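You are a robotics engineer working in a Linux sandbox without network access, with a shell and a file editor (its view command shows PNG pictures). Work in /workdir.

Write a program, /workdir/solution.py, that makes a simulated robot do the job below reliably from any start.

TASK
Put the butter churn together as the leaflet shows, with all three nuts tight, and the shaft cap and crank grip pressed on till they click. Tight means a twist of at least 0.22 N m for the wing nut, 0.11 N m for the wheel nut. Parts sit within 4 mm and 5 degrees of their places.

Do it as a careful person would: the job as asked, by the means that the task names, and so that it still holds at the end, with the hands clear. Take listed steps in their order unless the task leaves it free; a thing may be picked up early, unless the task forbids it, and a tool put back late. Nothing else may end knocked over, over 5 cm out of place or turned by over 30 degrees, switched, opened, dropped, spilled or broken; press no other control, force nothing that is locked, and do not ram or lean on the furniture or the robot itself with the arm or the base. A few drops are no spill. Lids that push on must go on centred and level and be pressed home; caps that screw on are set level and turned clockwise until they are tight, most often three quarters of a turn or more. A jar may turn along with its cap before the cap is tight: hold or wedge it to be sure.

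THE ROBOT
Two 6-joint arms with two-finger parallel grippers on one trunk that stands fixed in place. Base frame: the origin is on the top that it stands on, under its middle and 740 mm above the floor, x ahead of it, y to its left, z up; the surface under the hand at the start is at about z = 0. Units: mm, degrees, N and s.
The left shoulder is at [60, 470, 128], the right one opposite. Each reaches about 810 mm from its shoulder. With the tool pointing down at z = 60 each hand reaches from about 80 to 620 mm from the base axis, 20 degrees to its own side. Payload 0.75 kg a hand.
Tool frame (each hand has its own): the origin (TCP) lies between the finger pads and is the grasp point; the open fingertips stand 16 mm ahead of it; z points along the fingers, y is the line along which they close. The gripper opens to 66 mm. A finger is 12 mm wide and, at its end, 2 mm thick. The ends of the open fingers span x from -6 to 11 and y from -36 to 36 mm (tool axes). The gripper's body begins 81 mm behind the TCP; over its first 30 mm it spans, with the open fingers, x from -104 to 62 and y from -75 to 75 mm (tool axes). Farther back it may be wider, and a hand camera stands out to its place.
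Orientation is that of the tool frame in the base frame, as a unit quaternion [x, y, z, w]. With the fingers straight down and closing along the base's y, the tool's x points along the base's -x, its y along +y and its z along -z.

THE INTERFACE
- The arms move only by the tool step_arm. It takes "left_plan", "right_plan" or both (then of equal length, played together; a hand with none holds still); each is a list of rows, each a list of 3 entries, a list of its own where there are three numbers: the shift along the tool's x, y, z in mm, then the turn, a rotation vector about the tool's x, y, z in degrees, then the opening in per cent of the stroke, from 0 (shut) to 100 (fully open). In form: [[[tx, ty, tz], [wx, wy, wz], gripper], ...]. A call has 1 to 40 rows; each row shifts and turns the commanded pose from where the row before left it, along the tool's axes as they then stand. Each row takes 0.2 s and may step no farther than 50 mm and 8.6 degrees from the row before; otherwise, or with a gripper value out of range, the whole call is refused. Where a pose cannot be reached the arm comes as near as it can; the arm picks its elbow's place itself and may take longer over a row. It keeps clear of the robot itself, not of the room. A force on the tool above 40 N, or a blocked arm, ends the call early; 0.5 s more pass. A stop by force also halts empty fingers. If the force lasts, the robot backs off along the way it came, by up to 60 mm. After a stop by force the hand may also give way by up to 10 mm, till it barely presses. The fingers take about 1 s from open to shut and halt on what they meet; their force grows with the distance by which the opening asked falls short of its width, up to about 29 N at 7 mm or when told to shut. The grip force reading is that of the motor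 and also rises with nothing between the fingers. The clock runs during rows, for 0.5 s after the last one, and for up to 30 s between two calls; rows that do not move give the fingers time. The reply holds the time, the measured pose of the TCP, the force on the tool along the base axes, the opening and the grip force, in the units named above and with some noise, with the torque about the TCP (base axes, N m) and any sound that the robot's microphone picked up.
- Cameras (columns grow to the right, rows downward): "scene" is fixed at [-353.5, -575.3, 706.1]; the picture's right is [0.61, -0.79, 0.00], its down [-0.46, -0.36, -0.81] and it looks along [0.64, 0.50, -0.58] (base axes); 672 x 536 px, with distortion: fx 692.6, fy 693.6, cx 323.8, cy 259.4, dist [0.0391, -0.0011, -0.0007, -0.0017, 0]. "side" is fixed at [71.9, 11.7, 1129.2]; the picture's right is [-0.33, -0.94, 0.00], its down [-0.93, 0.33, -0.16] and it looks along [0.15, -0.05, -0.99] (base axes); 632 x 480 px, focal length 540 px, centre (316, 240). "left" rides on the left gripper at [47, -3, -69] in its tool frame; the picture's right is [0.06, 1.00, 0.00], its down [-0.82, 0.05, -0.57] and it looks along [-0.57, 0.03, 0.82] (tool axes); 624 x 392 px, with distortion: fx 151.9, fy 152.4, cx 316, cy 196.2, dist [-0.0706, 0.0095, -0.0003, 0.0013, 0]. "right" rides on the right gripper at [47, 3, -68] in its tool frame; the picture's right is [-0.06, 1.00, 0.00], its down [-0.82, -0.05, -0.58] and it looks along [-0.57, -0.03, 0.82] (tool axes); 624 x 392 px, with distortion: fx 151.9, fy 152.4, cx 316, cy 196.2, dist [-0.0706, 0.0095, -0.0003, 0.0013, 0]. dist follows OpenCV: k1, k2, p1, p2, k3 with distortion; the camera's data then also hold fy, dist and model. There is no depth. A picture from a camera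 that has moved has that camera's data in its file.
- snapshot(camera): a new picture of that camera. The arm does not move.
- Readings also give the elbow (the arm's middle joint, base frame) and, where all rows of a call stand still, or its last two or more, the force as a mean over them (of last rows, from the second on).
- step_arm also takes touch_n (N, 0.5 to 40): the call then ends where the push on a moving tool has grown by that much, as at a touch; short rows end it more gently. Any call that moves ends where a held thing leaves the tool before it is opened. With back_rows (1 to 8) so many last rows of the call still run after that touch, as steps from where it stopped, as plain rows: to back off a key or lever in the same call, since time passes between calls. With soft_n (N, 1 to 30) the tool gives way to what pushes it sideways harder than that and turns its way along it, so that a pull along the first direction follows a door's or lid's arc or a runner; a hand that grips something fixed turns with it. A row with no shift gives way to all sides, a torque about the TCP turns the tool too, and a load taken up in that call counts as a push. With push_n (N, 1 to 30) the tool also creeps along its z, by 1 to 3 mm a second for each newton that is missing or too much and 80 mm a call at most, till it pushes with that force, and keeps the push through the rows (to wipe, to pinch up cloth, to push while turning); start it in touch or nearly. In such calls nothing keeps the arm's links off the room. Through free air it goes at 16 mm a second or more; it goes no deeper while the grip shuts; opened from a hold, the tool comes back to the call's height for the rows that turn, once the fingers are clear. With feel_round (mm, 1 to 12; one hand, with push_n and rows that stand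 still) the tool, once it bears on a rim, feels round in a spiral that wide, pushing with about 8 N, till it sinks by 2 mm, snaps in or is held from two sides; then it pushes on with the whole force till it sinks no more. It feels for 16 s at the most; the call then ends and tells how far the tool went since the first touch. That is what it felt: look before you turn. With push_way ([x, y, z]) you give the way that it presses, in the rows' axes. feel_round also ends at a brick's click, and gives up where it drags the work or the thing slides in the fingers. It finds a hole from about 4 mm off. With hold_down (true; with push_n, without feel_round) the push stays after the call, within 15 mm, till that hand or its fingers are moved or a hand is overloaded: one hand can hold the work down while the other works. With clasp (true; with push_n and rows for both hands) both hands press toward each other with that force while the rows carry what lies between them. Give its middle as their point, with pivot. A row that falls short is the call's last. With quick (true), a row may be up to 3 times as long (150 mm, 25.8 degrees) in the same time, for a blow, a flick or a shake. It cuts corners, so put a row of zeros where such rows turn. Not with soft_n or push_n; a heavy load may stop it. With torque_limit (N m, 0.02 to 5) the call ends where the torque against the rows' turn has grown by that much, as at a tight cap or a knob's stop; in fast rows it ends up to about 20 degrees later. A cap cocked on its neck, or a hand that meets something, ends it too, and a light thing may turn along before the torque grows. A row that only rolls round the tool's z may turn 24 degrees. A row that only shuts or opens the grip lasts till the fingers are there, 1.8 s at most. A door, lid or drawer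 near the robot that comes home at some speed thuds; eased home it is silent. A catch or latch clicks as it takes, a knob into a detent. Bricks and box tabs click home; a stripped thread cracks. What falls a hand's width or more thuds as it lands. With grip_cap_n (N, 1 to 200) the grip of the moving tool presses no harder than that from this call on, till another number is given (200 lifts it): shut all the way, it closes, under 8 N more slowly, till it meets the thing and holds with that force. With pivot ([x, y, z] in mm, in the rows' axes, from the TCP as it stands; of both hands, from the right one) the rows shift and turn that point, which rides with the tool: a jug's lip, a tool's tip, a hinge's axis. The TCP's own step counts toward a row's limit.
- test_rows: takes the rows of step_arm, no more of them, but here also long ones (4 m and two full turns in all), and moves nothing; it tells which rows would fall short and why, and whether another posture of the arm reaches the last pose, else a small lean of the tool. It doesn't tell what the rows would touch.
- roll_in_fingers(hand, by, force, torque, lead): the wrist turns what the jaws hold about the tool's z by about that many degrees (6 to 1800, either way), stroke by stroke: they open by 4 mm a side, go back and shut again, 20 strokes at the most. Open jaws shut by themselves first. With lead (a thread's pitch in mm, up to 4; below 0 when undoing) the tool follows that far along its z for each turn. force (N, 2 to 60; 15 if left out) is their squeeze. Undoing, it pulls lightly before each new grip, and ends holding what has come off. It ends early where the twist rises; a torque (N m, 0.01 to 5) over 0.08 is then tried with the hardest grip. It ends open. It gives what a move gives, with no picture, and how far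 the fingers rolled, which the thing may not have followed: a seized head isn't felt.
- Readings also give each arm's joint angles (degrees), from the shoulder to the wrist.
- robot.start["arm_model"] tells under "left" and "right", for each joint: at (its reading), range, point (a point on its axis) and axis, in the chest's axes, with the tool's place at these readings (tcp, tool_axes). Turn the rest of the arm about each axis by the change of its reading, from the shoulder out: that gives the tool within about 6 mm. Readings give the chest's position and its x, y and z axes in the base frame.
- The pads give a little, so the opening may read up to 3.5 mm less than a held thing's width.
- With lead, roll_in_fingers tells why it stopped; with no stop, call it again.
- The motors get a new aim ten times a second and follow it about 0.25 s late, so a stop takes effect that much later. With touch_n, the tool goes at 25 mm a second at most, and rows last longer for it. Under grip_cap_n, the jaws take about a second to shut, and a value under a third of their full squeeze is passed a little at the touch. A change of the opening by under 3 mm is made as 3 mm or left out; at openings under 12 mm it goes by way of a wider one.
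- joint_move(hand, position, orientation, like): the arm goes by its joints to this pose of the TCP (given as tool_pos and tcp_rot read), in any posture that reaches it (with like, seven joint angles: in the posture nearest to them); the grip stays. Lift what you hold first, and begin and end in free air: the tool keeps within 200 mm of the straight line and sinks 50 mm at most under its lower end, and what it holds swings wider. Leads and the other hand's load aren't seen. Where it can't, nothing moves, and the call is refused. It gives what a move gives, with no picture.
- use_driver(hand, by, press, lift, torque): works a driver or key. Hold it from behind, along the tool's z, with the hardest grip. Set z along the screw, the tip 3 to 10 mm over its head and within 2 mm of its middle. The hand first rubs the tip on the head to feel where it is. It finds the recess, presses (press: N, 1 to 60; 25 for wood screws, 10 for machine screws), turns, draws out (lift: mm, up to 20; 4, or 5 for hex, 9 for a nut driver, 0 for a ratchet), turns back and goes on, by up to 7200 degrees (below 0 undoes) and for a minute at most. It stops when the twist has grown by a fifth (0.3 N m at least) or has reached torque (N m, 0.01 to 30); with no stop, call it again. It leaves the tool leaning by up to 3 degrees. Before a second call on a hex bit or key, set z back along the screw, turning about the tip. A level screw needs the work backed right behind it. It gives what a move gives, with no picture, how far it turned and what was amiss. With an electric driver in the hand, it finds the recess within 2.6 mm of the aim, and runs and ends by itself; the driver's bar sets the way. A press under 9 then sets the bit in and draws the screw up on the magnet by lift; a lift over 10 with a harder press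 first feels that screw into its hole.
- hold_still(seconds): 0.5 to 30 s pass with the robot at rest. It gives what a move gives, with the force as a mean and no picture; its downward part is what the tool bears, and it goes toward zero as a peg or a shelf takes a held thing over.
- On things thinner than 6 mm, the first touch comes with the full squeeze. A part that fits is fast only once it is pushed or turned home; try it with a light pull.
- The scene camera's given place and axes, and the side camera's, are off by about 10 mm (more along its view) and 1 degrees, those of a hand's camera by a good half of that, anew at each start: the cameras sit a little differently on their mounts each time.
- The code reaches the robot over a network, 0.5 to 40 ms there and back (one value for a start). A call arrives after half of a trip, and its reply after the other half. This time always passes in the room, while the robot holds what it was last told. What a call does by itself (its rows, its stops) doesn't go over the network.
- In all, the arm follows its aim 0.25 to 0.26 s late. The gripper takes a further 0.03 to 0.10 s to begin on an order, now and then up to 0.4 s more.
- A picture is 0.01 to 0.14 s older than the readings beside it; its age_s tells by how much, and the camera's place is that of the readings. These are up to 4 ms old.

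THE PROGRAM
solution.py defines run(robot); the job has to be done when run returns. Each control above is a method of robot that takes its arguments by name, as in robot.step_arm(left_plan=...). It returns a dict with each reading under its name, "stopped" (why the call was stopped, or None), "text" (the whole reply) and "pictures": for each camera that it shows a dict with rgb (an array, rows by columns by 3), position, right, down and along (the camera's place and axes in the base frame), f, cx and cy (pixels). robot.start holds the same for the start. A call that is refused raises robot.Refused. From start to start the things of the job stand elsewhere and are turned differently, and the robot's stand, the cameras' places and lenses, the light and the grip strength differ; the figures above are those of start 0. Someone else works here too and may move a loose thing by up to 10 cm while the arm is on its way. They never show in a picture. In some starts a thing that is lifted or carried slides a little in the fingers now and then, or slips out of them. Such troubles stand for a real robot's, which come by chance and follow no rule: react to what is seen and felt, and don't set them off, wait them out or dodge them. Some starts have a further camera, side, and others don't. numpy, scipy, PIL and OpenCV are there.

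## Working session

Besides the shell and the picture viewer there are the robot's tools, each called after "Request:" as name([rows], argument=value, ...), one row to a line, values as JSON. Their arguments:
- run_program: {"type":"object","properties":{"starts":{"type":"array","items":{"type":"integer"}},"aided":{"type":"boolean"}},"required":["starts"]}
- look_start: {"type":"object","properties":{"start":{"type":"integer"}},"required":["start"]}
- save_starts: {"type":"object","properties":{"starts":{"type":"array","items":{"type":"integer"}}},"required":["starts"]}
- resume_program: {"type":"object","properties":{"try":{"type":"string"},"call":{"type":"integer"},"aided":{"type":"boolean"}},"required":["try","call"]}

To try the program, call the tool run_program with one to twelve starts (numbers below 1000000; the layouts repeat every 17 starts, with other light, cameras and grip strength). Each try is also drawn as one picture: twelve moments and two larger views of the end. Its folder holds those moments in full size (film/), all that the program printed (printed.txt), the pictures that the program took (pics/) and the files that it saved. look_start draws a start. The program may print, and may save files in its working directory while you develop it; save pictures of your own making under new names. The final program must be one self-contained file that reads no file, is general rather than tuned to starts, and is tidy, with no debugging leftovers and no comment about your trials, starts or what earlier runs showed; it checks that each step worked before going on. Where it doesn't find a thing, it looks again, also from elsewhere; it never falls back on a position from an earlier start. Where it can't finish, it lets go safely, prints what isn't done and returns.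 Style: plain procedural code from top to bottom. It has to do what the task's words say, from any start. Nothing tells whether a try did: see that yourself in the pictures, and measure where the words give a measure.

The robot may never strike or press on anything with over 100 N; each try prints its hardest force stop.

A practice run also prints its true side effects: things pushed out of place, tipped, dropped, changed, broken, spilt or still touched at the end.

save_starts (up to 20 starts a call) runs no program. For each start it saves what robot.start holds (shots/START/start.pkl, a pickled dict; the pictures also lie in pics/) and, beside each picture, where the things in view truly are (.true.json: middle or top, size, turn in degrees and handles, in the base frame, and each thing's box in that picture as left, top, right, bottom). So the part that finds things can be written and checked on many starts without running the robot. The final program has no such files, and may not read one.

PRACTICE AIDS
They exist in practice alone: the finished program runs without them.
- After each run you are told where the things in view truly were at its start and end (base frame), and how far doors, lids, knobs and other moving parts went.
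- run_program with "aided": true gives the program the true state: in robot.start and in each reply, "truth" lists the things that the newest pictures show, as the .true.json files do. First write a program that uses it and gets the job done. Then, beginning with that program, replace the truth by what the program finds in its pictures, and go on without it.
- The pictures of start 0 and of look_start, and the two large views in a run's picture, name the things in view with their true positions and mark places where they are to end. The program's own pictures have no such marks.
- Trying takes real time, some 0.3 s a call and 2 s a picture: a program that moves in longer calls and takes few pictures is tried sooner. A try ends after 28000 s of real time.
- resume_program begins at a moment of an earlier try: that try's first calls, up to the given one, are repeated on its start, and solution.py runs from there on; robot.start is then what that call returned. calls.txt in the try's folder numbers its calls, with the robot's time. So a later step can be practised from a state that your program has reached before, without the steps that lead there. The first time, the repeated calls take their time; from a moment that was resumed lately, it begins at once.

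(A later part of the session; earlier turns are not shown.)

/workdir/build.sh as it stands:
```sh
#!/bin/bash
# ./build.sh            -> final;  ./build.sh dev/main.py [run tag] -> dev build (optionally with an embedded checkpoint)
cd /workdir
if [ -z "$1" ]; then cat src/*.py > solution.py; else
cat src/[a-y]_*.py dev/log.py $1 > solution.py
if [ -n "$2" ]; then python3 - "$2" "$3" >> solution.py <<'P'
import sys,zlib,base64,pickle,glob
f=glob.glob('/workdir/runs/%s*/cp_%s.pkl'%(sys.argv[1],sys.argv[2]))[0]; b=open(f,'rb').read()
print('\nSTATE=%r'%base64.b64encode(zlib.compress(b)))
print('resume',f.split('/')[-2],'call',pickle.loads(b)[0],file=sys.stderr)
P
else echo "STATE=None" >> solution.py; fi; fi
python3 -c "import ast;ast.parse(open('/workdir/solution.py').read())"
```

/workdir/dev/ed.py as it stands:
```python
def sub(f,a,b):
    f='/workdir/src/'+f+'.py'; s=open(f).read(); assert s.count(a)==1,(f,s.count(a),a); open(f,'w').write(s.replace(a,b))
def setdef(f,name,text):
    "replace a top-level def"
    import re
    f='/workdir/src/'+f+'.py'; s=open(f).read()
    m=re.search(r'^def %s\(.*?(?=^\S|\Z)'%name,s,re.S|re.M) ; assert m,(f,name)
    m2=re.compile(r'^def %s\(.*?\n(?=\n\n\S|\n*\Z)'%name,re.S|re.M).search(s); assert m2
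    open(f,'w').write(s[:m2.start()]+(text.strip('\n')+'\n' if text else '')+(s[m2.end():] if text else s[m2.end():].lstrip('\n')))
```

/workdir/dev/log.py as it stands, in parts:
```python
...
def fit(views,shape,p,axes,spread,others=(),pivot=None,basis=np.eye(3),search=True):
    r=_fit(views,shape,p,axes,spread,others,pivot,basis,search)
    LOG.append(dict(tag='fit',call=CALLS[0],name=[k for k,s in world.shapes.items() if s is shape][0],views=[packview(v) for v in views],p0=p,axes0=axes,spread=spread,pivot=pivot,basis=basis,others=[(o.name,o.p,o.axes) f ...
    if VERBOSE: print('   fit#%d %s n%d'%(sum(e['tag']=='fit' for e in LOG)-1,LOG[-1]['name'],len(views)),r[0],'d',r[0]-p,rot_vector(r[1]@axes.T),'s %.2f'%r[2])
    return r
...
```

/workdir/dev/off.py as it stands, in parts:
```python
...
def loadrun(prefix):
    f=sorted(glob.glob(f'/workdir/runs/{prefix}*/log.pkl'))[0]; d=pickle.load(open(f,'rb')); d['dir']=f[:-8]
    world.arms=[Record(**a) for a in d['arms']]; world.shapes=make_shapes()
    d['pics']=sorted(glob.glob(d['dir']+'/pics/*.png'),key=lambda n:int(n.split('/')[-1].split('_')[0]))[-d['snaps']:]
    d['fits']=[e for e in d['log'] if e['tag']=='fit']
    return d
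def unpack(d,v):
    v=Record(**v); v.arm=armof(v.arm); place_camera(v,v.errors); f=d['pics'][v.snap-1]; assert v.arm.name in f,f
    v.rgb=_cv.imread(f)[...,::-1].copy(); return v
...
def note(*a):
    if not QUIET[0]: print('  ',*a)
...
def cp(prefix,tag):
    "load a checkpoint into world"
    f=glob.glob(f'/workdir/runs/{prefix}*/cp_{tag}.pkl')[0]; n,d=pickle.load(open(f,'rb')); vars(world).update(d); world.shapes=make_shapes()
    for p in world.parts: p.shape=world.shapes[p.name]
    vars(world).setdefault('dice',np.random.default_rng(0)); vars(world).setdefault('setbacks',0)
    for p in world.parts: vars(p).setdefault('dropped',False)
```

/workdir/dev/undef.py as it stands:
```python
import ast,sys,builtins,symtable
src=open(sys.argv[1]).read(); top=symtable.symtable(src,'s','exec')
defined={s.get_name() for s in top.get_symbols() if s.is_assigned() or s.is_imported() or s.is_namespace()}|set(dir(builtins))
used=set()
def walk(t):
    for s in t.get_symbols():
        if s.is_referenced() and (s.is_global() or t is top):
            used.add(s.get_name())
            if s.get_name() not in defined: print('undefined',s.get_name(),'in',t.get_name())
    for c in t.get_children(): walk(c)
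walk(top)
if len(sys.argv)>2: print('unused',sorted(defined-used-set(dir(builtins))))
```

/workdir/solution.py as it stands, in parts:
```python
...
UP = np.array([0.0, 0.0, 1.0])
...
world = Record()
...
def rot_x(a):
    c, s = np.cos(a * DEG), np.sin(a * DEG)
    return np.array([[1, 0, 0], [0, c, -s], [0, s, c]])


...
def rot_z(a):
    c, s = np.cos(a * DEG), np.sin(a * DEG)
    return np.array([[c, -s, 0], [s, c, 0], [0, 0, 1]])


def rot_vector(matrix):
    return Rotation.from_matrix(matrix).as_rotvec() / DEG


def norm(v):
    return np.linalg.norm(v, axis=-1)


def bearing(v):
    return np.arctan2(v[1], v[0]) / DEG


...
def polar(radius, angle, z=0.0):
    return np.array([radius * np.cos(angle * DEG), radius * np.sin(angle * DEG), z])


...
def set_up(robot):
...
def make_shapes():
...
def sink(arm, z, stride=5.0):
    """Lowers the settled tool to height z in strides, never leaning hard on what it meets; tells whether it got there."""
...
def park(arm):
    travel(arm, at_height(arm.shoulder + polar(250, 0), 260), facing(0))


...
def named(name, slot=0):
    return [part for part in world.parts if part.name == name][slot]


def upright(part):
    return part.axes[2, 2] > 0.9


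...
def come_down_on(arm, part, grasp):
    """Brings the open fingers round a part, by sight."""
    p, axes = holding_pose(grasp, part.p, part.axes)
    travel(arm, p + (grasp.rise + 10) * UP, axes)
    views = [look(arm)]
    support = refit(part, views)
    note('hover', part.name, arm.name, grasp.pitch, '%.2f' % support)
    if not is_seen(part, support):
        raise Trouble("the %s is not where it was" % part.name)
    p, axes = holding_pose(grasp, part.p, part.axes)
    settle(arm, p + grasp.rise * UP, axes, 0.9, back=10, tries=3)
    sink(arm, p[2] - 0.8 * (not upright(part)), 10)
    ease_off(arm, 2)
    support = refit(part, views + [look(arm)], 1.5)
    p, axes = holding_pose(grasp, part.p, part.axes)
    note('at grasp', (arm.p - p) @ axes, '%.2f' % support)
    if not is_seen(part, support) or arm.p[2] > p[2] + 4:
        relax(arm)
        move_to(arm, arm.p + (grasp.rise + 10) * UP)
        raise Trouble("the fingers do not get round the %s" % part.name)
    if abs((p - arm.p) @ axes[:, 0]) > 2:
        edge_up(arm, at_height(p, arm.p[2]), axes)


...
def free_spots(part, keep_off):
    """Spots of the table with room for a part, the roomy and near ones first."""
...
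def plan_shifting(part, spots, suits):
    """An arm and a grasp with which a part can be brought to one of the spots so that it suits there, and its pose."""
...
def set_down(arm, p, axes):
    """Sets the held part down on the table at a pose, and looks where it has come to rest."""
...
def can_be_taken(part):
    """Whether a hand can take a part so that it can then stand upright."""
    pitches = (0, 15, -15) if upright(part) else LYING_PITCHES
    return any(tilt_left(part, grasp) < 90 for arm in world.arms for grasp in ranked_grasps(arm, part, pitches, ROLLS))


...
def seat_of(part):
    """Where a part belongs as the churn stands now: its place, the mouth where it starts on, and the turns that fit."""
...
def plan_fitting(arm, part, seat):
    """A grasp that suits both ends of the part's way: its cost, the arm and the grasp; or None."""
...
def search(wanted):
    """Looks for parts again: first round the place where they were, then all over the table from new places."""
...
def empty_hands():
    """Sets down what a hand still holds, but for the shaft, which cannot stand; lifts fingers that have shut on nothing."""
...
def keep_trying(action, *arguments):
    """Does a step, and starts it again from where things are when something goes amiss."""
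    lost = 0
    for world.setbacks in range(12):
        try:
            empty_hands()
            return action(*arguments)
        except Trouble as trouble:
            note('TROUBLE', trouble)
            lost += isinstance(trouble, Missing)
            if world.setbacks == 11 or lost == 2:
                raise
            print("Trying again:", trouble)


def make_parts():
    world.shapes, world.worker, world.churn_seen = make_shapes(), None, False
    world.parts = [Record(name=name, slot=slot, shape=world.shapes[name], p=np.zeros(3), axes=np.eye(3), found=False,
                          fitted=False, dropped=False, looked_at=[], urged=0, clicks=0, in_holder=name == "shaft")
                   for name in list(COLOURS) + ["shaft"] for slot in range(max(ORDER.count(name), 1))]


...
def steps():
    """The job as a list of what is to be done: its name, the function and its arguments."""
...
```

```bash
cd /workdir; cat > /tmp/e2.py <<'E'
exec(open('/workdir/dev/ed.py').read())
sub('g_handle','''    sink(arm, p[2] - 0.8 * (not upright(part)), 10)
''','''    depth = p[2] - 0.8 * (not upright(part))
    if not sink(arm, depth, 10) and arm.force[2] < 4.5:  # it is only the joints' friction that holds the hand up
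        arm.level = arm.p[2]
        sink(arm, depth)
''')
sub('m_steps','''        except Trouble as trouble:
            note('TROUBLE', trouble)''','''        except (Trouble, world.robot.Refused) as trouble:
            note('TROUBLE', trouble)''')
sub('m_steps','''    world.shapes, world.worker, world.churn_seen = make_shapes(), None, False
''','''    world.shapes, world.worker, world.churn_seen, world.leaflet_balls = make_shapes(), None, False, np.zeros((0, 4))
''')
E
python3 /tmp/e2.py; cat > src/z_main.py <<'E'


def clear_hands():
    """Sets down whatever is still held, the shaft in its holder, and takes both hands away."""
    for arm in world.arms:
        try:
            if arm.held is named("shaft"):
                set_down(arm, named("holder").p + 20 * UP, rot_z(bearing(arm.held.axes[:, 0])))
            empty_hands()
            park(arm)
        except (Trouble, world.robot.Refused) as trouble:
            print("The %s hand is not parked: %s" % (arm.name, trouble))


def run(robot):
    set_up(robot)
    make_parts()
    todo = steps()
    try:
        while todo:
            keep_trying(*todo[0][1:])
            del todo[0]
        print("The churn is put together.")
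    except Exception as trouble:
        print("Giving up:", trouble)
        print("Not done:", ", ".join(name for name, *_ in todo))
    clear_hands()
E
cat > dev/final.py <<'E'
import glob,re,ast
s=''.join(open(f).read() for f in sorted(glob.glob('/workdir/src/*.py')))
s=''.join(l for l in s.splitlines(True) if not l.lstrip().startswith('note('))
s=re.sub(r'\n{3,}(?=# -----)','\n\n\n',s); s=re.sub(r'(?<!\n)\n{1,2}(?=# -----)','\n\n\n',s); s=re.sub(r'\n{4,}','\n\n\n',s)
t=ast.parse(s); assert 'note(' not in s and not re.search(r'[ (]seen\(',s)
for f in ast.walk(t):
    if isinstance(f,ast.FunctionDef):
        st={n.id for n in ast.walk(f) if isinstance(n,ast.Name) and isinstance(n.ctx,ast.Store)}|{a.arg for a in f.args.args}
        ld={n.id for n in ast.walk(f) if isinstance(n,ast.Name) and isinstance(n.ctx,ast.Load)}
        st|={n.name for n in ast.walk(f) if isinstance(n,ast.ExceptHandler) and n.name}
        if st-ld-{'_'}: print('unused in',f.name,st-ld-{'_'})
names=[n.name for n in t.body if isinstance(n,ast.FunctionDef)]+[x.id for n in t.body if isinstance(n,ast.Assign) for x in ast.walk(n.targets[0]) if isinstance(x,ast.Name)]
print('never used:',[n for n in names if len(re.findall(r'\b%s\b'%n,s))<2],'lines',s.count('\n'),'longest',max(map(len,s.splitlines())),'over 130:',sum(len(l)>130 for l in s.splitlines()))
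open('/workdir/solution.py','w').write(s)
E
sed -i 's#then cat src/\*.py > solution.py; else#then python3 dev/final.py; else#' build.sh; ./build.sh; python3 dev/undef.py solution.py
python3 - <<'E'
s=open('/workdir/dev/log.py').read()
if 'TIME LIMIT' not in s:
    s+='''
class TimeUp(BaseException): pass
_empty_hands=empty_hands
_examine=examine
def examine(part):
    if _time.time()-T0>3100: raise KeyError('TIME LIMIT')
    return _examine(part)
_look_at_churn=look_at_churn
def look_at_churn(part):
    if _time.time()-T0>3300: raise KeyError('TIME LIMIT')
    return _look_at_churn(part)
'''.replace('class TimeUp(BaseException): pass\n_empty_hands=empty_hands\n','')
    open('/workdir/dev/log.py','w').write(s)
E
cat > dev/t61.py <<'E'
exec(open('/workdir/dev/off.py').read())
for run,tag,name in (('046_start54','s17','grip'),('046_start52','s8','wing nut')):
    cp(run,tag); part=named(name); seat=seat_of(part); t=time.time()
    if name=='wing nut': part.p=np.array([220,-60,7.6]); part.axes=rot_z(-170)@rot_x(90)
    print(part.p,part.axes[:,2],can_be_taken(part))
    spots = free_spots(part, [np.array([np.r_[named("base").p, 110]])])
    handy = [spot for spot in spots if norm((spot - world.worker.shoulder)[:2]) < 560]
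    plan=plan_shifting(part, handy, lambda rest: plan_fitting(world.worker, rest, seat) if upright(rest) else can_be_taken(rest))
    print(plan and (plan[0].name,plan[1].pitch,plan[2],plan[3][:,2]),time.time()-t)
d=loadrun('046_start51'); errs=[a.errors for a in world.arms]
e=[e for e in d['fits'] if e['call']==1498 and e['name']=='lid'][0]
views=[unpack(d,v) for v in e['views']]; host=Record(shape=world.shapes['lid'],p=e['p0'],axes=e['axes0']); t=time.time()
starts = [host.p + polar(22 * ring, a) for ring in range(4) for a in np.linspace(0, 360, 6 * ring + 1)[:max(6 * ring, 1)]]
R=sorted((fit(views, host.shape, start, rot_z(turn) @ host.axes, [8, 8, 0, 0, 0, 8]) for start in starts for turn in range(-44, 45, 22)), key=lambda fitted: -fitted[2])
for p,a,s in R[:6]: print(p-host.p,rot_vector(a@host.axes.T)[2],s)
print(time.time()-t)
E
python3 dev/t61.py
```

```text
unused in reset_aim {'refusal'}
unused in start_on {'miss'}
unused in pull_base {'expected'}
never used: ['ON_TABLE'] lines 2658 longest 150 over 130: 24
[ 78.48 222.33   7.5 ] [0.09 0.99 0.07] False
('left', 0, array([ 80. , 160. ,   7.5]), array([-0.57,  0.82,  0.07])) 1.262742519378662
[220.  -60.    7.6] [-0.17  0.98  0.  ] True
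('left', 0, array([220. , -60. ,   7.6]), array([-0.17,  0.98,  0.  ])) 11.014275789260864
[27.27 19.28  0.  ] 5.614418946099764 0.3021405194245726
[27.3  19.29  0.  ] 5.563615555679876 0.3010468693856699
[27.38 19.24  0.  ] 5.43327946365283 0.3007862776715787
[27.31 19.29  0.  ] 5.524741332910715 0.3007447202202014
[27.39 19.3   0.  ] 5.371299067844551 0.2988676478879973
[27.67 19.01  0.  ] 12.983950324132204 0.2774423119745103
29.38742685317993
```

```bash
cd /workdir; wc -l src/*.py; cat build.sh; grep -n "^def " src/g_handle.py src/m_steps.py src/h_seat.py src/i_screw.py
```

```text
   220 src/a_core.py
   107 src/b_calib.py
   281 src/c_motion.py
   169 src/d_shapes.py
   179 src/e_fit.py
   152 src/f_hands.py
   415 src/g_handle.py
   213 src/h_seat.py
   167 src/i_screw.py
   110 src/j_survey.py
   302 src/k_find.py
   138 src/l_base.py
   226 src/m_steps.py
    27 src/z_main.py
  2706 total
#!/bin/bash
# ./build.sh            -> final;  ./build.sh dev/main.py [run tag] -> dev build (optionally with an embedded checkpoint)
cd /workdir
if [ -z "$1" ]; then python3 dev/final.py; else
cat src/[a-y]_*.py dev/log.py $1 > solution.py
if [ -n "$2" ]; then python3 - "$2" "$3" >> solution.py <<'P'
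import sys,zlib,base64,pickle,glob
f=glob.glob('/workdir/runs/%s*/cp_%s.pkl'%(sys.argv[1],sys.argv[2]))[0]; b=open(f,'rb').read()
print('\nSTATE=%r'%base64.b64encode(zlib.compress(b)))
print('resume',f.split('/')[-2],'call',pickle.loads(b)[0],file=sys.stderr)
P
else echo "STATE=None" >> solution.py; fi; fi
python3 -c "import ast;ast.parse(open('/workdir/solution.py').read())"
src/g_handle.py:37:def is_seen(part, support):
src/g_handle.py:41:def named(name, slot=0):
src/g_handle.py:45:def upright(part):
src/g_handle.py:49:def on_head(axes):
src/g_handle.py:53:def overturned(axes):
src/g_handle.py:58:def middle(part):
src/g_handle.py:62:def grasps(part, pitches, rolls=(0,)):
src/g_handle.py:92:def strain_of_pose(arm, p, axes, rise, opening, balls, margin):
src/g_handle.py:106:def pegs(part):
src/g_handle.py:112:def ranked_grasps(arm, part, pitches, rolls=(0,)):
src/g_handle.py:122:def holding_pose(hold, p, axes):
src/g_handle.py:128:def neighbours(part, within=130):
src/g_handle.py:133:def refit(part, views, spread=3.0):
src/g_handle.py:142:def carry_along(arm):
src/g_handle.py:148:def come_down_on(arm, part, grasp):
src/g_handle.py:175:def take(arm, part, grasp):
src/g_handle.py:207:def fit_in_hand(view, part, spread):
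src/g_handle.py:214:def keep_hold(arm, view, fitted):
src/g_handle.py:224:def measure_hold(arm, view):
src/g_handle.py:246:def has_slid(part):
src/g_handle.py:254:def relax(arm):
src/g_handle.py:259:def let_go(arm):
src/g_handle.py:268:def footprint(part):
src/g_handle.py:272:def free_spots(part, keep_off):
src/g_handle.py:285:def tilt_left(part, grasp):
src/g_handle.py:294:def set_down_poses(part, grasp, spot):
src/g_handle.py:305:def handy_poses(arm, part, grasp, spot, balls):
src/g_handle.py:312:def at_rest(part, p, axes):
src/g_handle.py:322:def plan_shifting(part, spots, suits):
src/g_handle.py:339:def set_down(arm, p, axes):
src/g_handle.py:359:def shift_part(part, arm, grasp, p, axes):
src/g_handle.py:366:def put_back(arm):
src/g_handle.py:383:def clear_away(part, keep_off):
src/g_handle.py:394:def can_be_taken(part):
src/g_handle.py:400:def stands_or_can(part):
src/g_handle.py:404:def make_room(part):
src/m_steps.py:11:def follow_shaft(views):
src/m_steps.py:25:def move_churn(host, p, axes):
src/m_steps.py:33:def find_churn(host):
src/m_steps.py:46:def look_at_churn(part):
src/m_steps.py:79:def is_seated(part):
src/m_steps.py:112:def tighten(nut, arm=None):
src/m_steps.py:123:def tighten_first_nut():
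src/m_steps.py:129:def screw_on(arm, nut, seat):
src/m_steps.py:143:def is_started(part, seat):
src/m_steps.py:148:def fit_part(part):
src/m_steps.py:180:def empty_hands():
src/m_steps.py:190:def keep_trying(action, *arguments):
src/m_steps.py:205:def make_parts():
src/m_steps.py:212:def prepare():
src/m_steps.py:218:def steps():
src/h_seat.py:30:def lid_yaw():
src/h_seat.py:36:def seat_of(part):
src/h_seat.py:56:def best_turn(arm, part, grasp, seat, balls):
src/h_seat.py:65:def release_level(part, seat):
src/h_seat.py:70:def plan_fitting(arm, part, seat):
src/h_seat.py:83:def fetch(part, seat):
src/h_seat.py:106:def gauge(view, parts):
src/h_seat.py:122:def landmarks(part):
src/h_seat.py:130:def lower_to(arm, z):
src/h_seat.py:138:def ease_down(arm, z, enough):
src/h_seat.py:151:def feel_for_mouth(arm):
src/h_seat.py:161:def start_on(arm, part, seat, axes, mouth, guides, back=16):
src/h_seat.py:190:def put_on(arm, part, seat):
src/i_screw.py:9:def wind(arm, nut, angle, pitch, pace, **options):
src/i_screw.py:19:def sunk(nut, by):
src/i_screw.py:23:def turn_nut(arm, nut, angle, pace, **options):
src/i_screw.py:30:def holds_nut(arm, nut):
src/i_screw.py:34:def close_on_nut(arm, nut):
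src/i_screw.py:53:def grip_afresh(arm, nut):
src/i_screw.py:64:def twist(arm):
src/i_screw.py:68:def screw(arm, nut, most):
src/i_screw.py:93:def has_caught(arm, nut):
src/i_screw.py:105:def reach_for_nut(nut):
src/i_screw.py:120:def leave_nut(arm, nut):
src/i_screw.py:126:def poise(at, opening, yaws):
src/i_screw.py:143:def press(part, force):
src/i_screw.py:158:def rock_wheel(wheel):
```

```bash
cd /workdir; cat src/g_handle.py
```

```text
# ---------------------------------------------------------------- taking parts and setting them down

# How each upright part is taken: radius and height of the point between the pads, the lowest level for the
# fingertips, the width there, and the bearings of the closing line.
ALL_ROUND = range(0, 180, 15)
GRIPS = {
    "jar": (50.5, 97, 82, 3, range(0, 360, 15)),
    "shaft": (0, 124, 110, 7, ALL_ROUND),
    "paddle": (0, 23, 15, 30.5, (45, 135)),
    "seal": (49.2, 12, 3, 11.6, range(0, 360, 15)),
    "lid": (0, 21, 16, 24, ALL_ROUND),
    "wing nut": (0, 9, 5, 15.6, [90]),
    "cork": (0, 19, 13, 26, ALL_ROUND),
    "pinion": (0, 6, 2.5, 26.5, range(18, 180, 36)),
    "cap": (0, 8, 3, 16, ALL_ROUND),
    "spacer": (0, 7, 2.5, 19, ALL_ROUND),
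    "wheel": (0, 15, 11.5, 22, ALL_ROUND),
    "wheel nut": (0, 16, 9, 22.6, np.arange(22.5, 180, 45)),
    "grip": (0, 39, 28, 20.6, ALL_ROUND),
}
# For a part on its side or on its head: the height along its axis at which it is taken, and the width there.
LYING_GRIPS = {"wing nut": (15.5, 36), "grip": (38, 20.6), "cork": (17, 25.8), "cap": (8.5, 16), "spacer": (8, 18.8),
               "pinion": (7.5, 26.5), "wheel nut": (15, 23)}
# How a part lies on its side: its axes and the height of its origin.
LYING = {"wing nut": (rot_x(90), 7.8), "grip": (rot_y(86), 7.5), "cork": (rot_y(90), 12.9), "cap": (rot_y(90), 8),
         "spacer": (rot_y(90), 9.4), "pinion": (rot_y(90), 12.8), "wheel nut": (rot_y(90), 11.5)}
# How far the hand can lean over when it stands a part up, and from what tilt the part then rights itself.
LEANS = {"wing nut": (46, 25), "grip": (58, 3)}
PITCHES, LYING_PITCHES, ROLLS = (0, 15, -15, 30, -30), (0, 20, -20, 30, -30, 39, -39), (0, 7, -7)


# The least support by which a part counts as seen; glass, teeth and thin steel show their edges less clearly.
FAINT = {"jar": 0.18, "shaft": 0.2, "wheel": 0.18, "pinion": 0.24, "wing nut": 0.28, "wheel nut": 0.28, "grip": 0.4}


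def is_seen(part, support):
    return support > FAINT.get(part.name, 0.3)


def named(name, slot=0):
    return [part for part in world.parts if part.name == name][slot]


def upright(part):
    return part.axes[2, 2] > 0.9


def on_head(axes):
    return axes[2, 2] < -0.9


def overturned(axes):
    """Whether a part is on its head or, as a wing nut can be, propped on its wings."""
    return axes[2, 2] < -0.3


def middle(part):
    return part.p + part.axes[:, 2] * (part.shape.height - 10) / 2


def grasps(part, pitches, rolls=(0,)):
    """The ways to take a part: pose of the tool, the point between the pads and the part's width there."""
    if upright(part):
        radius, height, floor, width, bearings = GRIPS[part.name]
        own = bearing(part.axes[:, 0])
        spots = [(part.p + part.axes @ polar(radius, b, height), own + b) for b in bearings]
        floor += part.p[2]
    else:
        (height, width), floor = LYING_GRIPS[part.name], 0.0
        bearings = range(0, 180, 20) if on_head(part.axes) else [bearing(part.axes[:, 2]) + 90]
        spots = [(part.p + height * part.axes[:, 2], closing) for closing in bearings]
    top = part.p[2] + (part.shape.balls @ np.r_[part.axes[2], 1]).max()
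    wings = part.axes[:, 0] * (part.name == "wing nut")
    opening = width + (9 if width > 31 else 16)
    pad = 1.0 if part.name == "wheel nut" and upright(part) else PAD  # it is turned about the wrist's own axis
    for spot, closing in spots:
        for yaw in (closing + 90, closing - 90):
            slope = np.clip(0.6 * np.arcsin(wings[2]) / DEG, -20, 20) * np.sign(wings @ polar(1, yaw + 90))
            for pitch in pitches:
                point = spot + polar(19 * abs(wings[2]) * np.tan(pitch * DEG), yaw)  # over the lower wing's tip
                for roll in rolls if abs(wings[2]) < 0.15 else (0,):
                    axes = rot_z(yaw) @ rot_x(slope + roll) @ facing(0, pitch)
                    tip = floor + 5 * abs(axes[2, 0]) + (opening / 2 + 2) * abs(axes[2, 1])
                    beyond = max((point[2] - tip) / -axes[2, 2], -3 if wings.any() else 2.5)
                    beyond = beyond if upright(part) else min(beyond, 1.4 * height - 7)
                    p = point + axes @ [-pad, 0, beyond - 16]
                    yield Record(p=p, axes=axes, point=point, width=width, opening=opening, pitch=pitch, roll=roll,
                                 rise=max(top - tip, 0) + 16, in_hand=(part.p - p) @ axes, in_hand_axes=axes.T @ part.axes)


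def strain_of_pose(arm, p, axes, rise, opening, balls, margin):
    """How awkward it is to come down to a pose from above; None if it cannot be done."""
    if not (within_reach(arm, p, axes, 598) and within_reach(arm, p + rise * UP, axes, 598)):
        return None
    q = joints_for(arm, p, axes)
    gap = clearance(arm, q, balls, opening)
    if gap > margin:
        gap = min(gap, clearance(arm, joints_for(arm, p + rise * UP, axes), balls, opening))
    if gap < margin:
        return None
    stretch = norm(p - WRIST * axes[:, 2] - arm.shoulder)
    return 0.05 * abs(q[5]) + 0.1 * abs(q[3]) + 0.5 * max(stretch - 575, 0) + 1.5 * max(14 - gap, 0)


def pegs(part):
    """The balls of a part's axle or pin, which the hand must keep off."""
    balls = part.shape.balls
    return balls[(part.name in ("lid", "wheel")) & (balls[:, 2] > 15) & (norm(balls[:, :2]) > 20)]


def ranked_grasps(arm, part, pitches, rolls=(0,)):
    balls, ranked = np.vstack([things(but=part), moved(pegs(part), part.p, part.axes)]), []
    for grasp in grasps(part, pitches, rolls):
        cost = strain_of_pose(arm, grasp.p, grasp.axes, grasp.rise + 10, grasp.opening, balls, 3 if part.p[2] < 9 else 0)
        if cost is not None:
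            grasp.cost = cost + 0.6 * abs(grasp.pitch) + 2 * abs(grasp.roll) + world.dice.uniform(0, 4 * world.setbacks)
            ranked.append(grasp)
    return sorted(ranked, key=lambda grasp: grasp.cost)


def holding_pose(hold, p, axes):
    """The tool's pose that puts a held part at this pose."""
    tool = axes @ hold.in_hand_axes.T
    return p - tool @ hold.in_hand, tool


def neighbours(part, within=130):
    return [other for other in world.parts if other is not getattr(part, "stands_for", part) and other.found
            and norm((other.p - part.p)[:2]) < within]


def refit(part, views, spread=3.0):
    """Fits a resting part to some views; gives the support. A lying wing nut may have rolled onto a wing."""
    yaw = 2 * spread if part.shape.period or not upright(part) else 0
    roll = 8 * (part.name == "wing nut" and not upright(part))
    part.p, part.axes, support = fit(views, part.shape, part.p, part.axes, [spread, spread, 0, roll, 0, yaw], neighbours(part),
                                     middle(part), rot_z(bearing(part.axes[:, 2])))
    return support


def carry_along(arm):
    """Updates the held part's pose from the tool's."""
    part = arm.held
    part.p, part.axes = arm.p + arm.axes @ part.in_hand, arm.axes @ part.in_hand_axes


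def come_down_on(arm, part, grasp):
    """Brings the open fingers round a part, by sight."""
    p, axes = holding_pose(grasp, part.p, part.axes)
    travel(arm, p + (grasp.rise + 10) * UP, axes)
    views = [look(arm)]
    support = refit(part, views)
    note('hover', part.name, arm.name, grasp.pitch, '%.2f' % support)
    if not is_seen(part, support):
        raise Trouble("the %s is not where it was" % part.name)
    p, axes = holding_pose(grasp, part.p, part.axes)
    settle(arm, p + grasp.rise * UP, axes, 0.9, back=10, tries=3)
    depth = p[2] - 0.8 * (not upright(part))
    if not sink(arm, depth, 10) and arm.force[2] < 4.5:  # it is only the joints' friction that holds the hand up
        arm.level = arm.p[2]
        sink(arm, depth)
    ease_off(arm, 2)
    support = refit(part, views + [look(arm)], 1.5)
    p, axes = holding_pose(grasp, part.p, part.axes)
    note('at grasp', (arm.p - p) @ axes, '%.2f' % support)
    if not is_seen(part, support) or arm.p[2] > p[2] + 4:
        relax(arm)
        move_to(arm, arm.p + (grasp.rise + 10) * UP)
        raise Trouble("the fingers do not get round the %s" % part.name)
    if abs((p - arm.p) @ axes[:, 0]) > 2:
        edge_up(arm, at_height(p, arm.p[2]), axes)


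def take(arm, part, grasp):
    """Takes a part with the grasp, as it lies now, and lifts it a little."""
    make_way(arm)
    set_fingers(arm, grasp.opening)
    come_down_on(arm, part, grasp)
    set_fingers(arm, 0)
    note('shut', arm.opening, grasp.width)
    held = grasp.width - 4.5 < arm.opening < grasp.width + 4
    if held:
        arm.held, part.grasp, part.width = part, grasp, grasp.width
        part.in_hand, part.in_hand_axes = (part.p - arm.p) @ arm.axes, arm.axes.T @ part.axes
        part.pinch = (grasp.point - grasp.p) @ grasp.axes
        part.in_hand[1] = grasp.in_hand[1]
        view = look(arm)
        *rest, part.support = fitted = fit_in_hand(view, part, [0.7, 1, 0.3, 0.7, 0.3, 3])
        keep_hold(arm, view, fitted)
        move_to(arm, arm.p + 30 * UP, step=8)
        view = look(arm)
        if measure_hold(arm, view):
            behind = fit([view], part.shape, *rest, [1, 1, 0, 0, 0, 0])
            held = evidence(view, part.shape, *behind) < 1.05 * part.evidence
            note('stayed?', evidence(view, part.shape, *behind), part.evidence)
        if not held:
            arm.held, (part.p, part.axes) = None, rest
    if not held:
        set_fingers(arm, grasp.opening)
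        move_to(arm, arm.p + (grasp.rise + 10) * UP)
        part.dropped = True
        raise Trouble("the fingers have not got hold of the %s" % part.name)
    part.in_holder = False


def fit_in_hand(view, part, spread):
    """Fits a held part to a view, with the spread given along the tool's axes."""
    turns = part.shape.period > 0 or part.name in ("jar", "seal") or not upright(part)
    return fit([view], part.shape, view.p + view.axes @ part.in_hand, view.axes @ part.in_hand_axes,
               np.r_[spread[:5], spread[5] * turns], (), view.p + view.axes @ part.pinch, view.axes)


def keep_hold(arm, view, fitted):
    """Takes a fit as the way the held part sits in the fingers, and remembers where the view shows its edges."""
    part = arm.held
    note('hold', part.name, (fitted[0] - view.p) @ view.axes - part.in_hand, rot_vector(view.axes.T @ fitted[1] @ part.in_hand_axes.T), fitted[2])
    part.p, part.axes, _ = fitted
    part.in_hand, part.in_hand_axes = (part.p - view.p) @ view.axes, view.axes.T @ part.axes
    part.edges, part.evidence = clear_edges(view, part), evidence(view, part.shape, *fitted)
    carry_along(arm)


def measure_hold(arm, view):
    """Finds anew how the held part sits in the fingers if its edges have moved in the picture; tells whether they have.

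    The worse it fits compared with when it was taken, the wider it is looked for."""
    part = arm.held
    carry_along(arm)
    share = share_in_place(view, *part.edges)
    note('in place', part.name, '%.2f' % share, len(part.edges[0]), seen(part.name))
    if share > 0.5:
        return False
    best, slide = fit_in_hand(view, part, [1.5, 1.5, 1, 1, 1 if part.name == "shaft" else 2, 3]), 2 + 0.05 * part.shape.height
    for below, turns in ((0.85, (3, 22, 6)), (0.65, (15, 10, 6)), (0.5, (3, 100, 6))):
        if best[2] < below * part.support:
            wide = fit_in_hand(view, part, [3, 1.5, slide, *turns])
            note('  near, far', evidence(view, part.shape, *best), evidence(view, part.shape, *wide), best[2], wide[2], part.support)
            gain = 1.4 if norm(wide[0] - best[0]) < 3.5 and wide[1][:, 2] @ best[1][:, 2] > np.cos(6 * DEG) else 1.15
            if wide[2] > gain * best[2] and evidence(view, part.shape, *wide) > gain * evidence(view, part.shape, *best) + 3:
                best = wide
    keep_hold(arm, view, best)
    return True


def has_slid(part):
    """Tells whether a held part has tilted in the fingers; its grasp is then taken to be as it is now."""
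    slid = part.in_hand_axes[:, 2] @ part.grasp.in_hand_axes[:, 2] < np.cos(5 * DEG)
    if slid:
        part.grasp = Record(**{**vars(part.grasp), "in_hand": part.in_hand, "in_hand_axes": part.in_hand_axes})
    return slid


def relax(arm):
    """Takes the strain out of the arm where it stands."""
    drive(arm, [arm.q - sag(arm.q)], 4)


def let_go(arm):
    part = arm.held
    carry_along(arm)
    relax(arm)
    set_fingers(arm, part.grasp.opening)
    arm.held = None
    move_to(arm, arm.p + (part.grasp.rise + 10) * UP, step=10)


def footprint(part):
    return moved(part.shape.balls, part.p, part.axes) * [1, 1, 0, 1]


def free_spots(part, keep_off):
    """Spots of the table with room for a part, the roomy and near ones first."""
    spots = MAP[::8, ::8].reshape(-1, 3).astype(float)
    reach = np.min([norm((spots - arm.shoulder)[:, :2]) for arm in world.arms], 0)
    spots = np.array([spot for spot in spots[(reach > 240) & (reach < 545)] if cv2.pointPolygonTest(world.table, spot[:2], False) > 0])
    balls = np.vstack([footprint(other) for other in world.parts if other.found and other is not part] + list(keep_off)
                      + [TRUNK[TRUNK[:, 2] < 120] + [0, 0, 0, 25], world.leaflet_balls + [0, 0, 0, 25]])
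    spare = np.array([(norm(balls[:, :2] - spot[:2]) - balls[:, 3]).min() for spot in spots])
    spare -= part.shape.radius if upright(part) else part.shape.height - 10
    order = np.argsort(0.15 * norm(spots - part.p) - np.minimum(spare, 55))
    return spots[order][spare[order] > 14]


def tilt_left(part, grasp):
    """How far from upright a part still is when the hand leans over as far as it can; 90 if it would not stand then.

    For an overturned part: how far from lying on its side."""
    most, steady = LEANS.get(part.name, (46, 15))
    tilt = np.arccos(np.clip(-grasp.in_hand_axes[2, 2], -1, 1)) / DEG - 90 * overturned(grasp.axes @ grasp.in_hand_axes)
    return max(tilt - most, 0) if tilt - most < steady else 90


def set_down_poses(part, grasp, spot):
    """Poses of a held part on the table at a spot: upright or on its side if it can be, or else as it lay."""
    tilt, way, axes = tilt_left(part, grasp), np.cross(UP, grasp.in_hand_axes[2]), grasp.axes @ grasp.in_hand_axes
    way, z = way / max(norm(way), 1e-9), (grasp.p + grasp.axes @ grasp.in_hand)[2]
    if tilt < 90 and overturned(axes):
        z, axes = LYING[part.name][1] + 20 * np.sin(tilt * DEG), rot(way * (90 + tilt))
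    elif tilt < 90:
        z, axes = 7.6 * np.sin(tilt * DEG), rot(way * tilt)
    return [(spot + z * UP, rot_z(yaw) @ axes) for yaw in range(0, 360, 20)]


def handy_poses(arm, part, grasp, spot, balls):
    """The four handiest poses in which an arm can set a part down at a spot."""
    poses = [(strain_of_pose(arm, *holding_pose(grasp, p, axes), grasp.rise + 14, grasp.opening, balls, 4), n, p, axes)
             for n, (p, axes) in enumerate(set_down_poses(part, grasp, spot))]
    return [pose[2:] for pose in sorted(pose for pose in poses if pose[0] is not None)[:4]]


def at_rest(part, p, axes):
    """The part as it will rest once it is let go at this pose."""
    if axes[2, 2] > 0.9:
        p, axes = at_height(p, 0), rot_z(bearing(axes[:, 0]))
    elif not on_head(axes) and part.name != "wing nut":
        lying, z = LYING[part.name]
        p, axes = at_height(p, z), rot_z(bearing(axes[:, 2]) - bearing(lying[:, 2])) @ lying
    return Record(**{**vars(part), "p": p, "axes": axes, "stands_for": part})


def plan_shifting(part, spots, suits):
    """An arm and a grasp with which a part can be brought to one of the spots so that it suits there, and its pose."""
    choices = [(tilt_left(part, grasp) // 8, grasp.cost, arm.name, n, arm, grasp) for arm in world.arms
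               for n, grasp in enumerate(ranked_grasps(arm, part, PITCHES if upright(part) else LYING_PITCHES, ROLLS))]
    balls, tried = things(but=part), {}
    for *_, arm, grasp in sorted(choices):
        kind = arm.name, grasp.pitch, grasp.roll, round(grasp.in_hand_axes[0, 2])
        tried[kind] = tried.get(kind, 0) + 1
        if tried[kind] > 2:
            continue
        for spot in [spot for spot in spots if norm((spot - arm.shoulder)[:2]) < 585 + 3 * abs(grasp.pitch)][:25]:
            for p, axes in handy_poses(arm, part, grasp, spot, balls):
                if suits(at_rest(part, p, axes)):
                    return arm, grasp, p, axes
    return None


def set_down(arm, p, axes):
    """Sets the held part down on the table at a pose, and looks where it has come to rest."""
    part = arm.held
    tool = holding_pose(part.grasp, p, axes)[1]
    travel(arm, p - tool @ part.in_hand + 30 * UP, tool)
    measure_hold(arm, look(arm))
    if has_slid(part):
        raise Trouble("the %s has slid in the fingers" % part.name)
    tool_p = p - tool @ part.in_hand
    settle(arm, tool_p + 14 * UP, tool, 2, back=10, tries=1)
    sink(arm, tool_p[2] - 1.5, 8)
    note('set down', arm.p - tool_p, arm.force)
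    let_go(arm)
    rest = at_rest(part, p, axes)
    part.p, part.axes = at_height(part.p, rest.p[2]), rest.axes
    support = refit(part, [look(arm)], 4)
    part.dropped |= not (is_seen(part, support) and upright(part))
    note('rests', part.p, '%.2f' % support, seen(part.name))


def shift_part(part, arm, grasp, p, axes):
    """Takes a part and sets it down elsewhere on the table."""
    note('shift', part.name, arm.name, grasp.pitch, grasp.roll, part.p, '->', p, axes[:, 2])
    take(arm, part, grasp)
    set_down(arm, p, axes)


def put_back(arm):
    """Sets the held part down on a free spot near by."""
    part, base = arm.held, named("base")
    carry_along(arm)
    if norm((part.p - base.p)[:2]) < 90:
        follow(arm, raised(arm, arm.q, arm.p[2] + max(190 - part.p[2], 15)) or [arm.q], 8)
    measure_hold(arm, look(arm))
    has_slid(part)
    balls = things()
    for spot in free_spots(part, [np.array([np.r_[base.p, 110]])]):
        for p, axes in handy_poses(arm, part, part.grasp, spot, balls):
            if route(arm, arm.q, joints_for(arm, *holding_pose(part.grasp, p + 30 * UP, axes)), 7):
                note('put back', part.name, p)
                return set_down(arm, p, axes)
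    raise Trouble("there is no room to set the %s down" % part.name)


def clear_away(part, keep_off):
    """Sets a part down out of the way, within the working arm's reach if it can be."""
    examine(part)
    spots = free_spots(part, keep_off)
    plan = (plan_shifting(part, [spot for spot in spots if norm((spot - world.worker.shoulder)[:2]) < 550], stands_or_can)
            or plan_shifting(part, spots, stands_or_can) or plan_shifting(part, spots, lambda rest: True))
    if plan:
        shift_part(part, *plan)
    return bool(plan)


def can_be_taken(part):
    """Whether a hand can take a part so that it can then stand upright."""
    pitches = (0, 15, -15) if upright(part) else LYING_PITCHES
    return any(tilt_left(part, grasp) < 90 for arm in world.arms for grasp in ranked_grasps(arm, part, pitches, ROLLS))


def stands_or_can(part):
    return upright(part) or can_be_taken(part)


def make_room(part):
    """Clears away a loose part that keeps the hands from this one; tells whether there was one."""
    loose = sorted((other for other in neighbours(part) if other.name in GRIPS and not other.fitted and not other.in_holder),
                   key=lambda other: norm(other.p - part.p))
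    for group in [[other] for other in loose] + [loose]:
        everything, world.parts = world.parts, [other for other in world.parts if not any(other is one for one in group)]
        freed = can_be_taken(part)
        world.parts = everything
        if freed and any(clear_away(other, [np.array([np.r_[part.p, 90], np.r_[named("base").p, 140]])]) for other in group):
            return True
    return False
```

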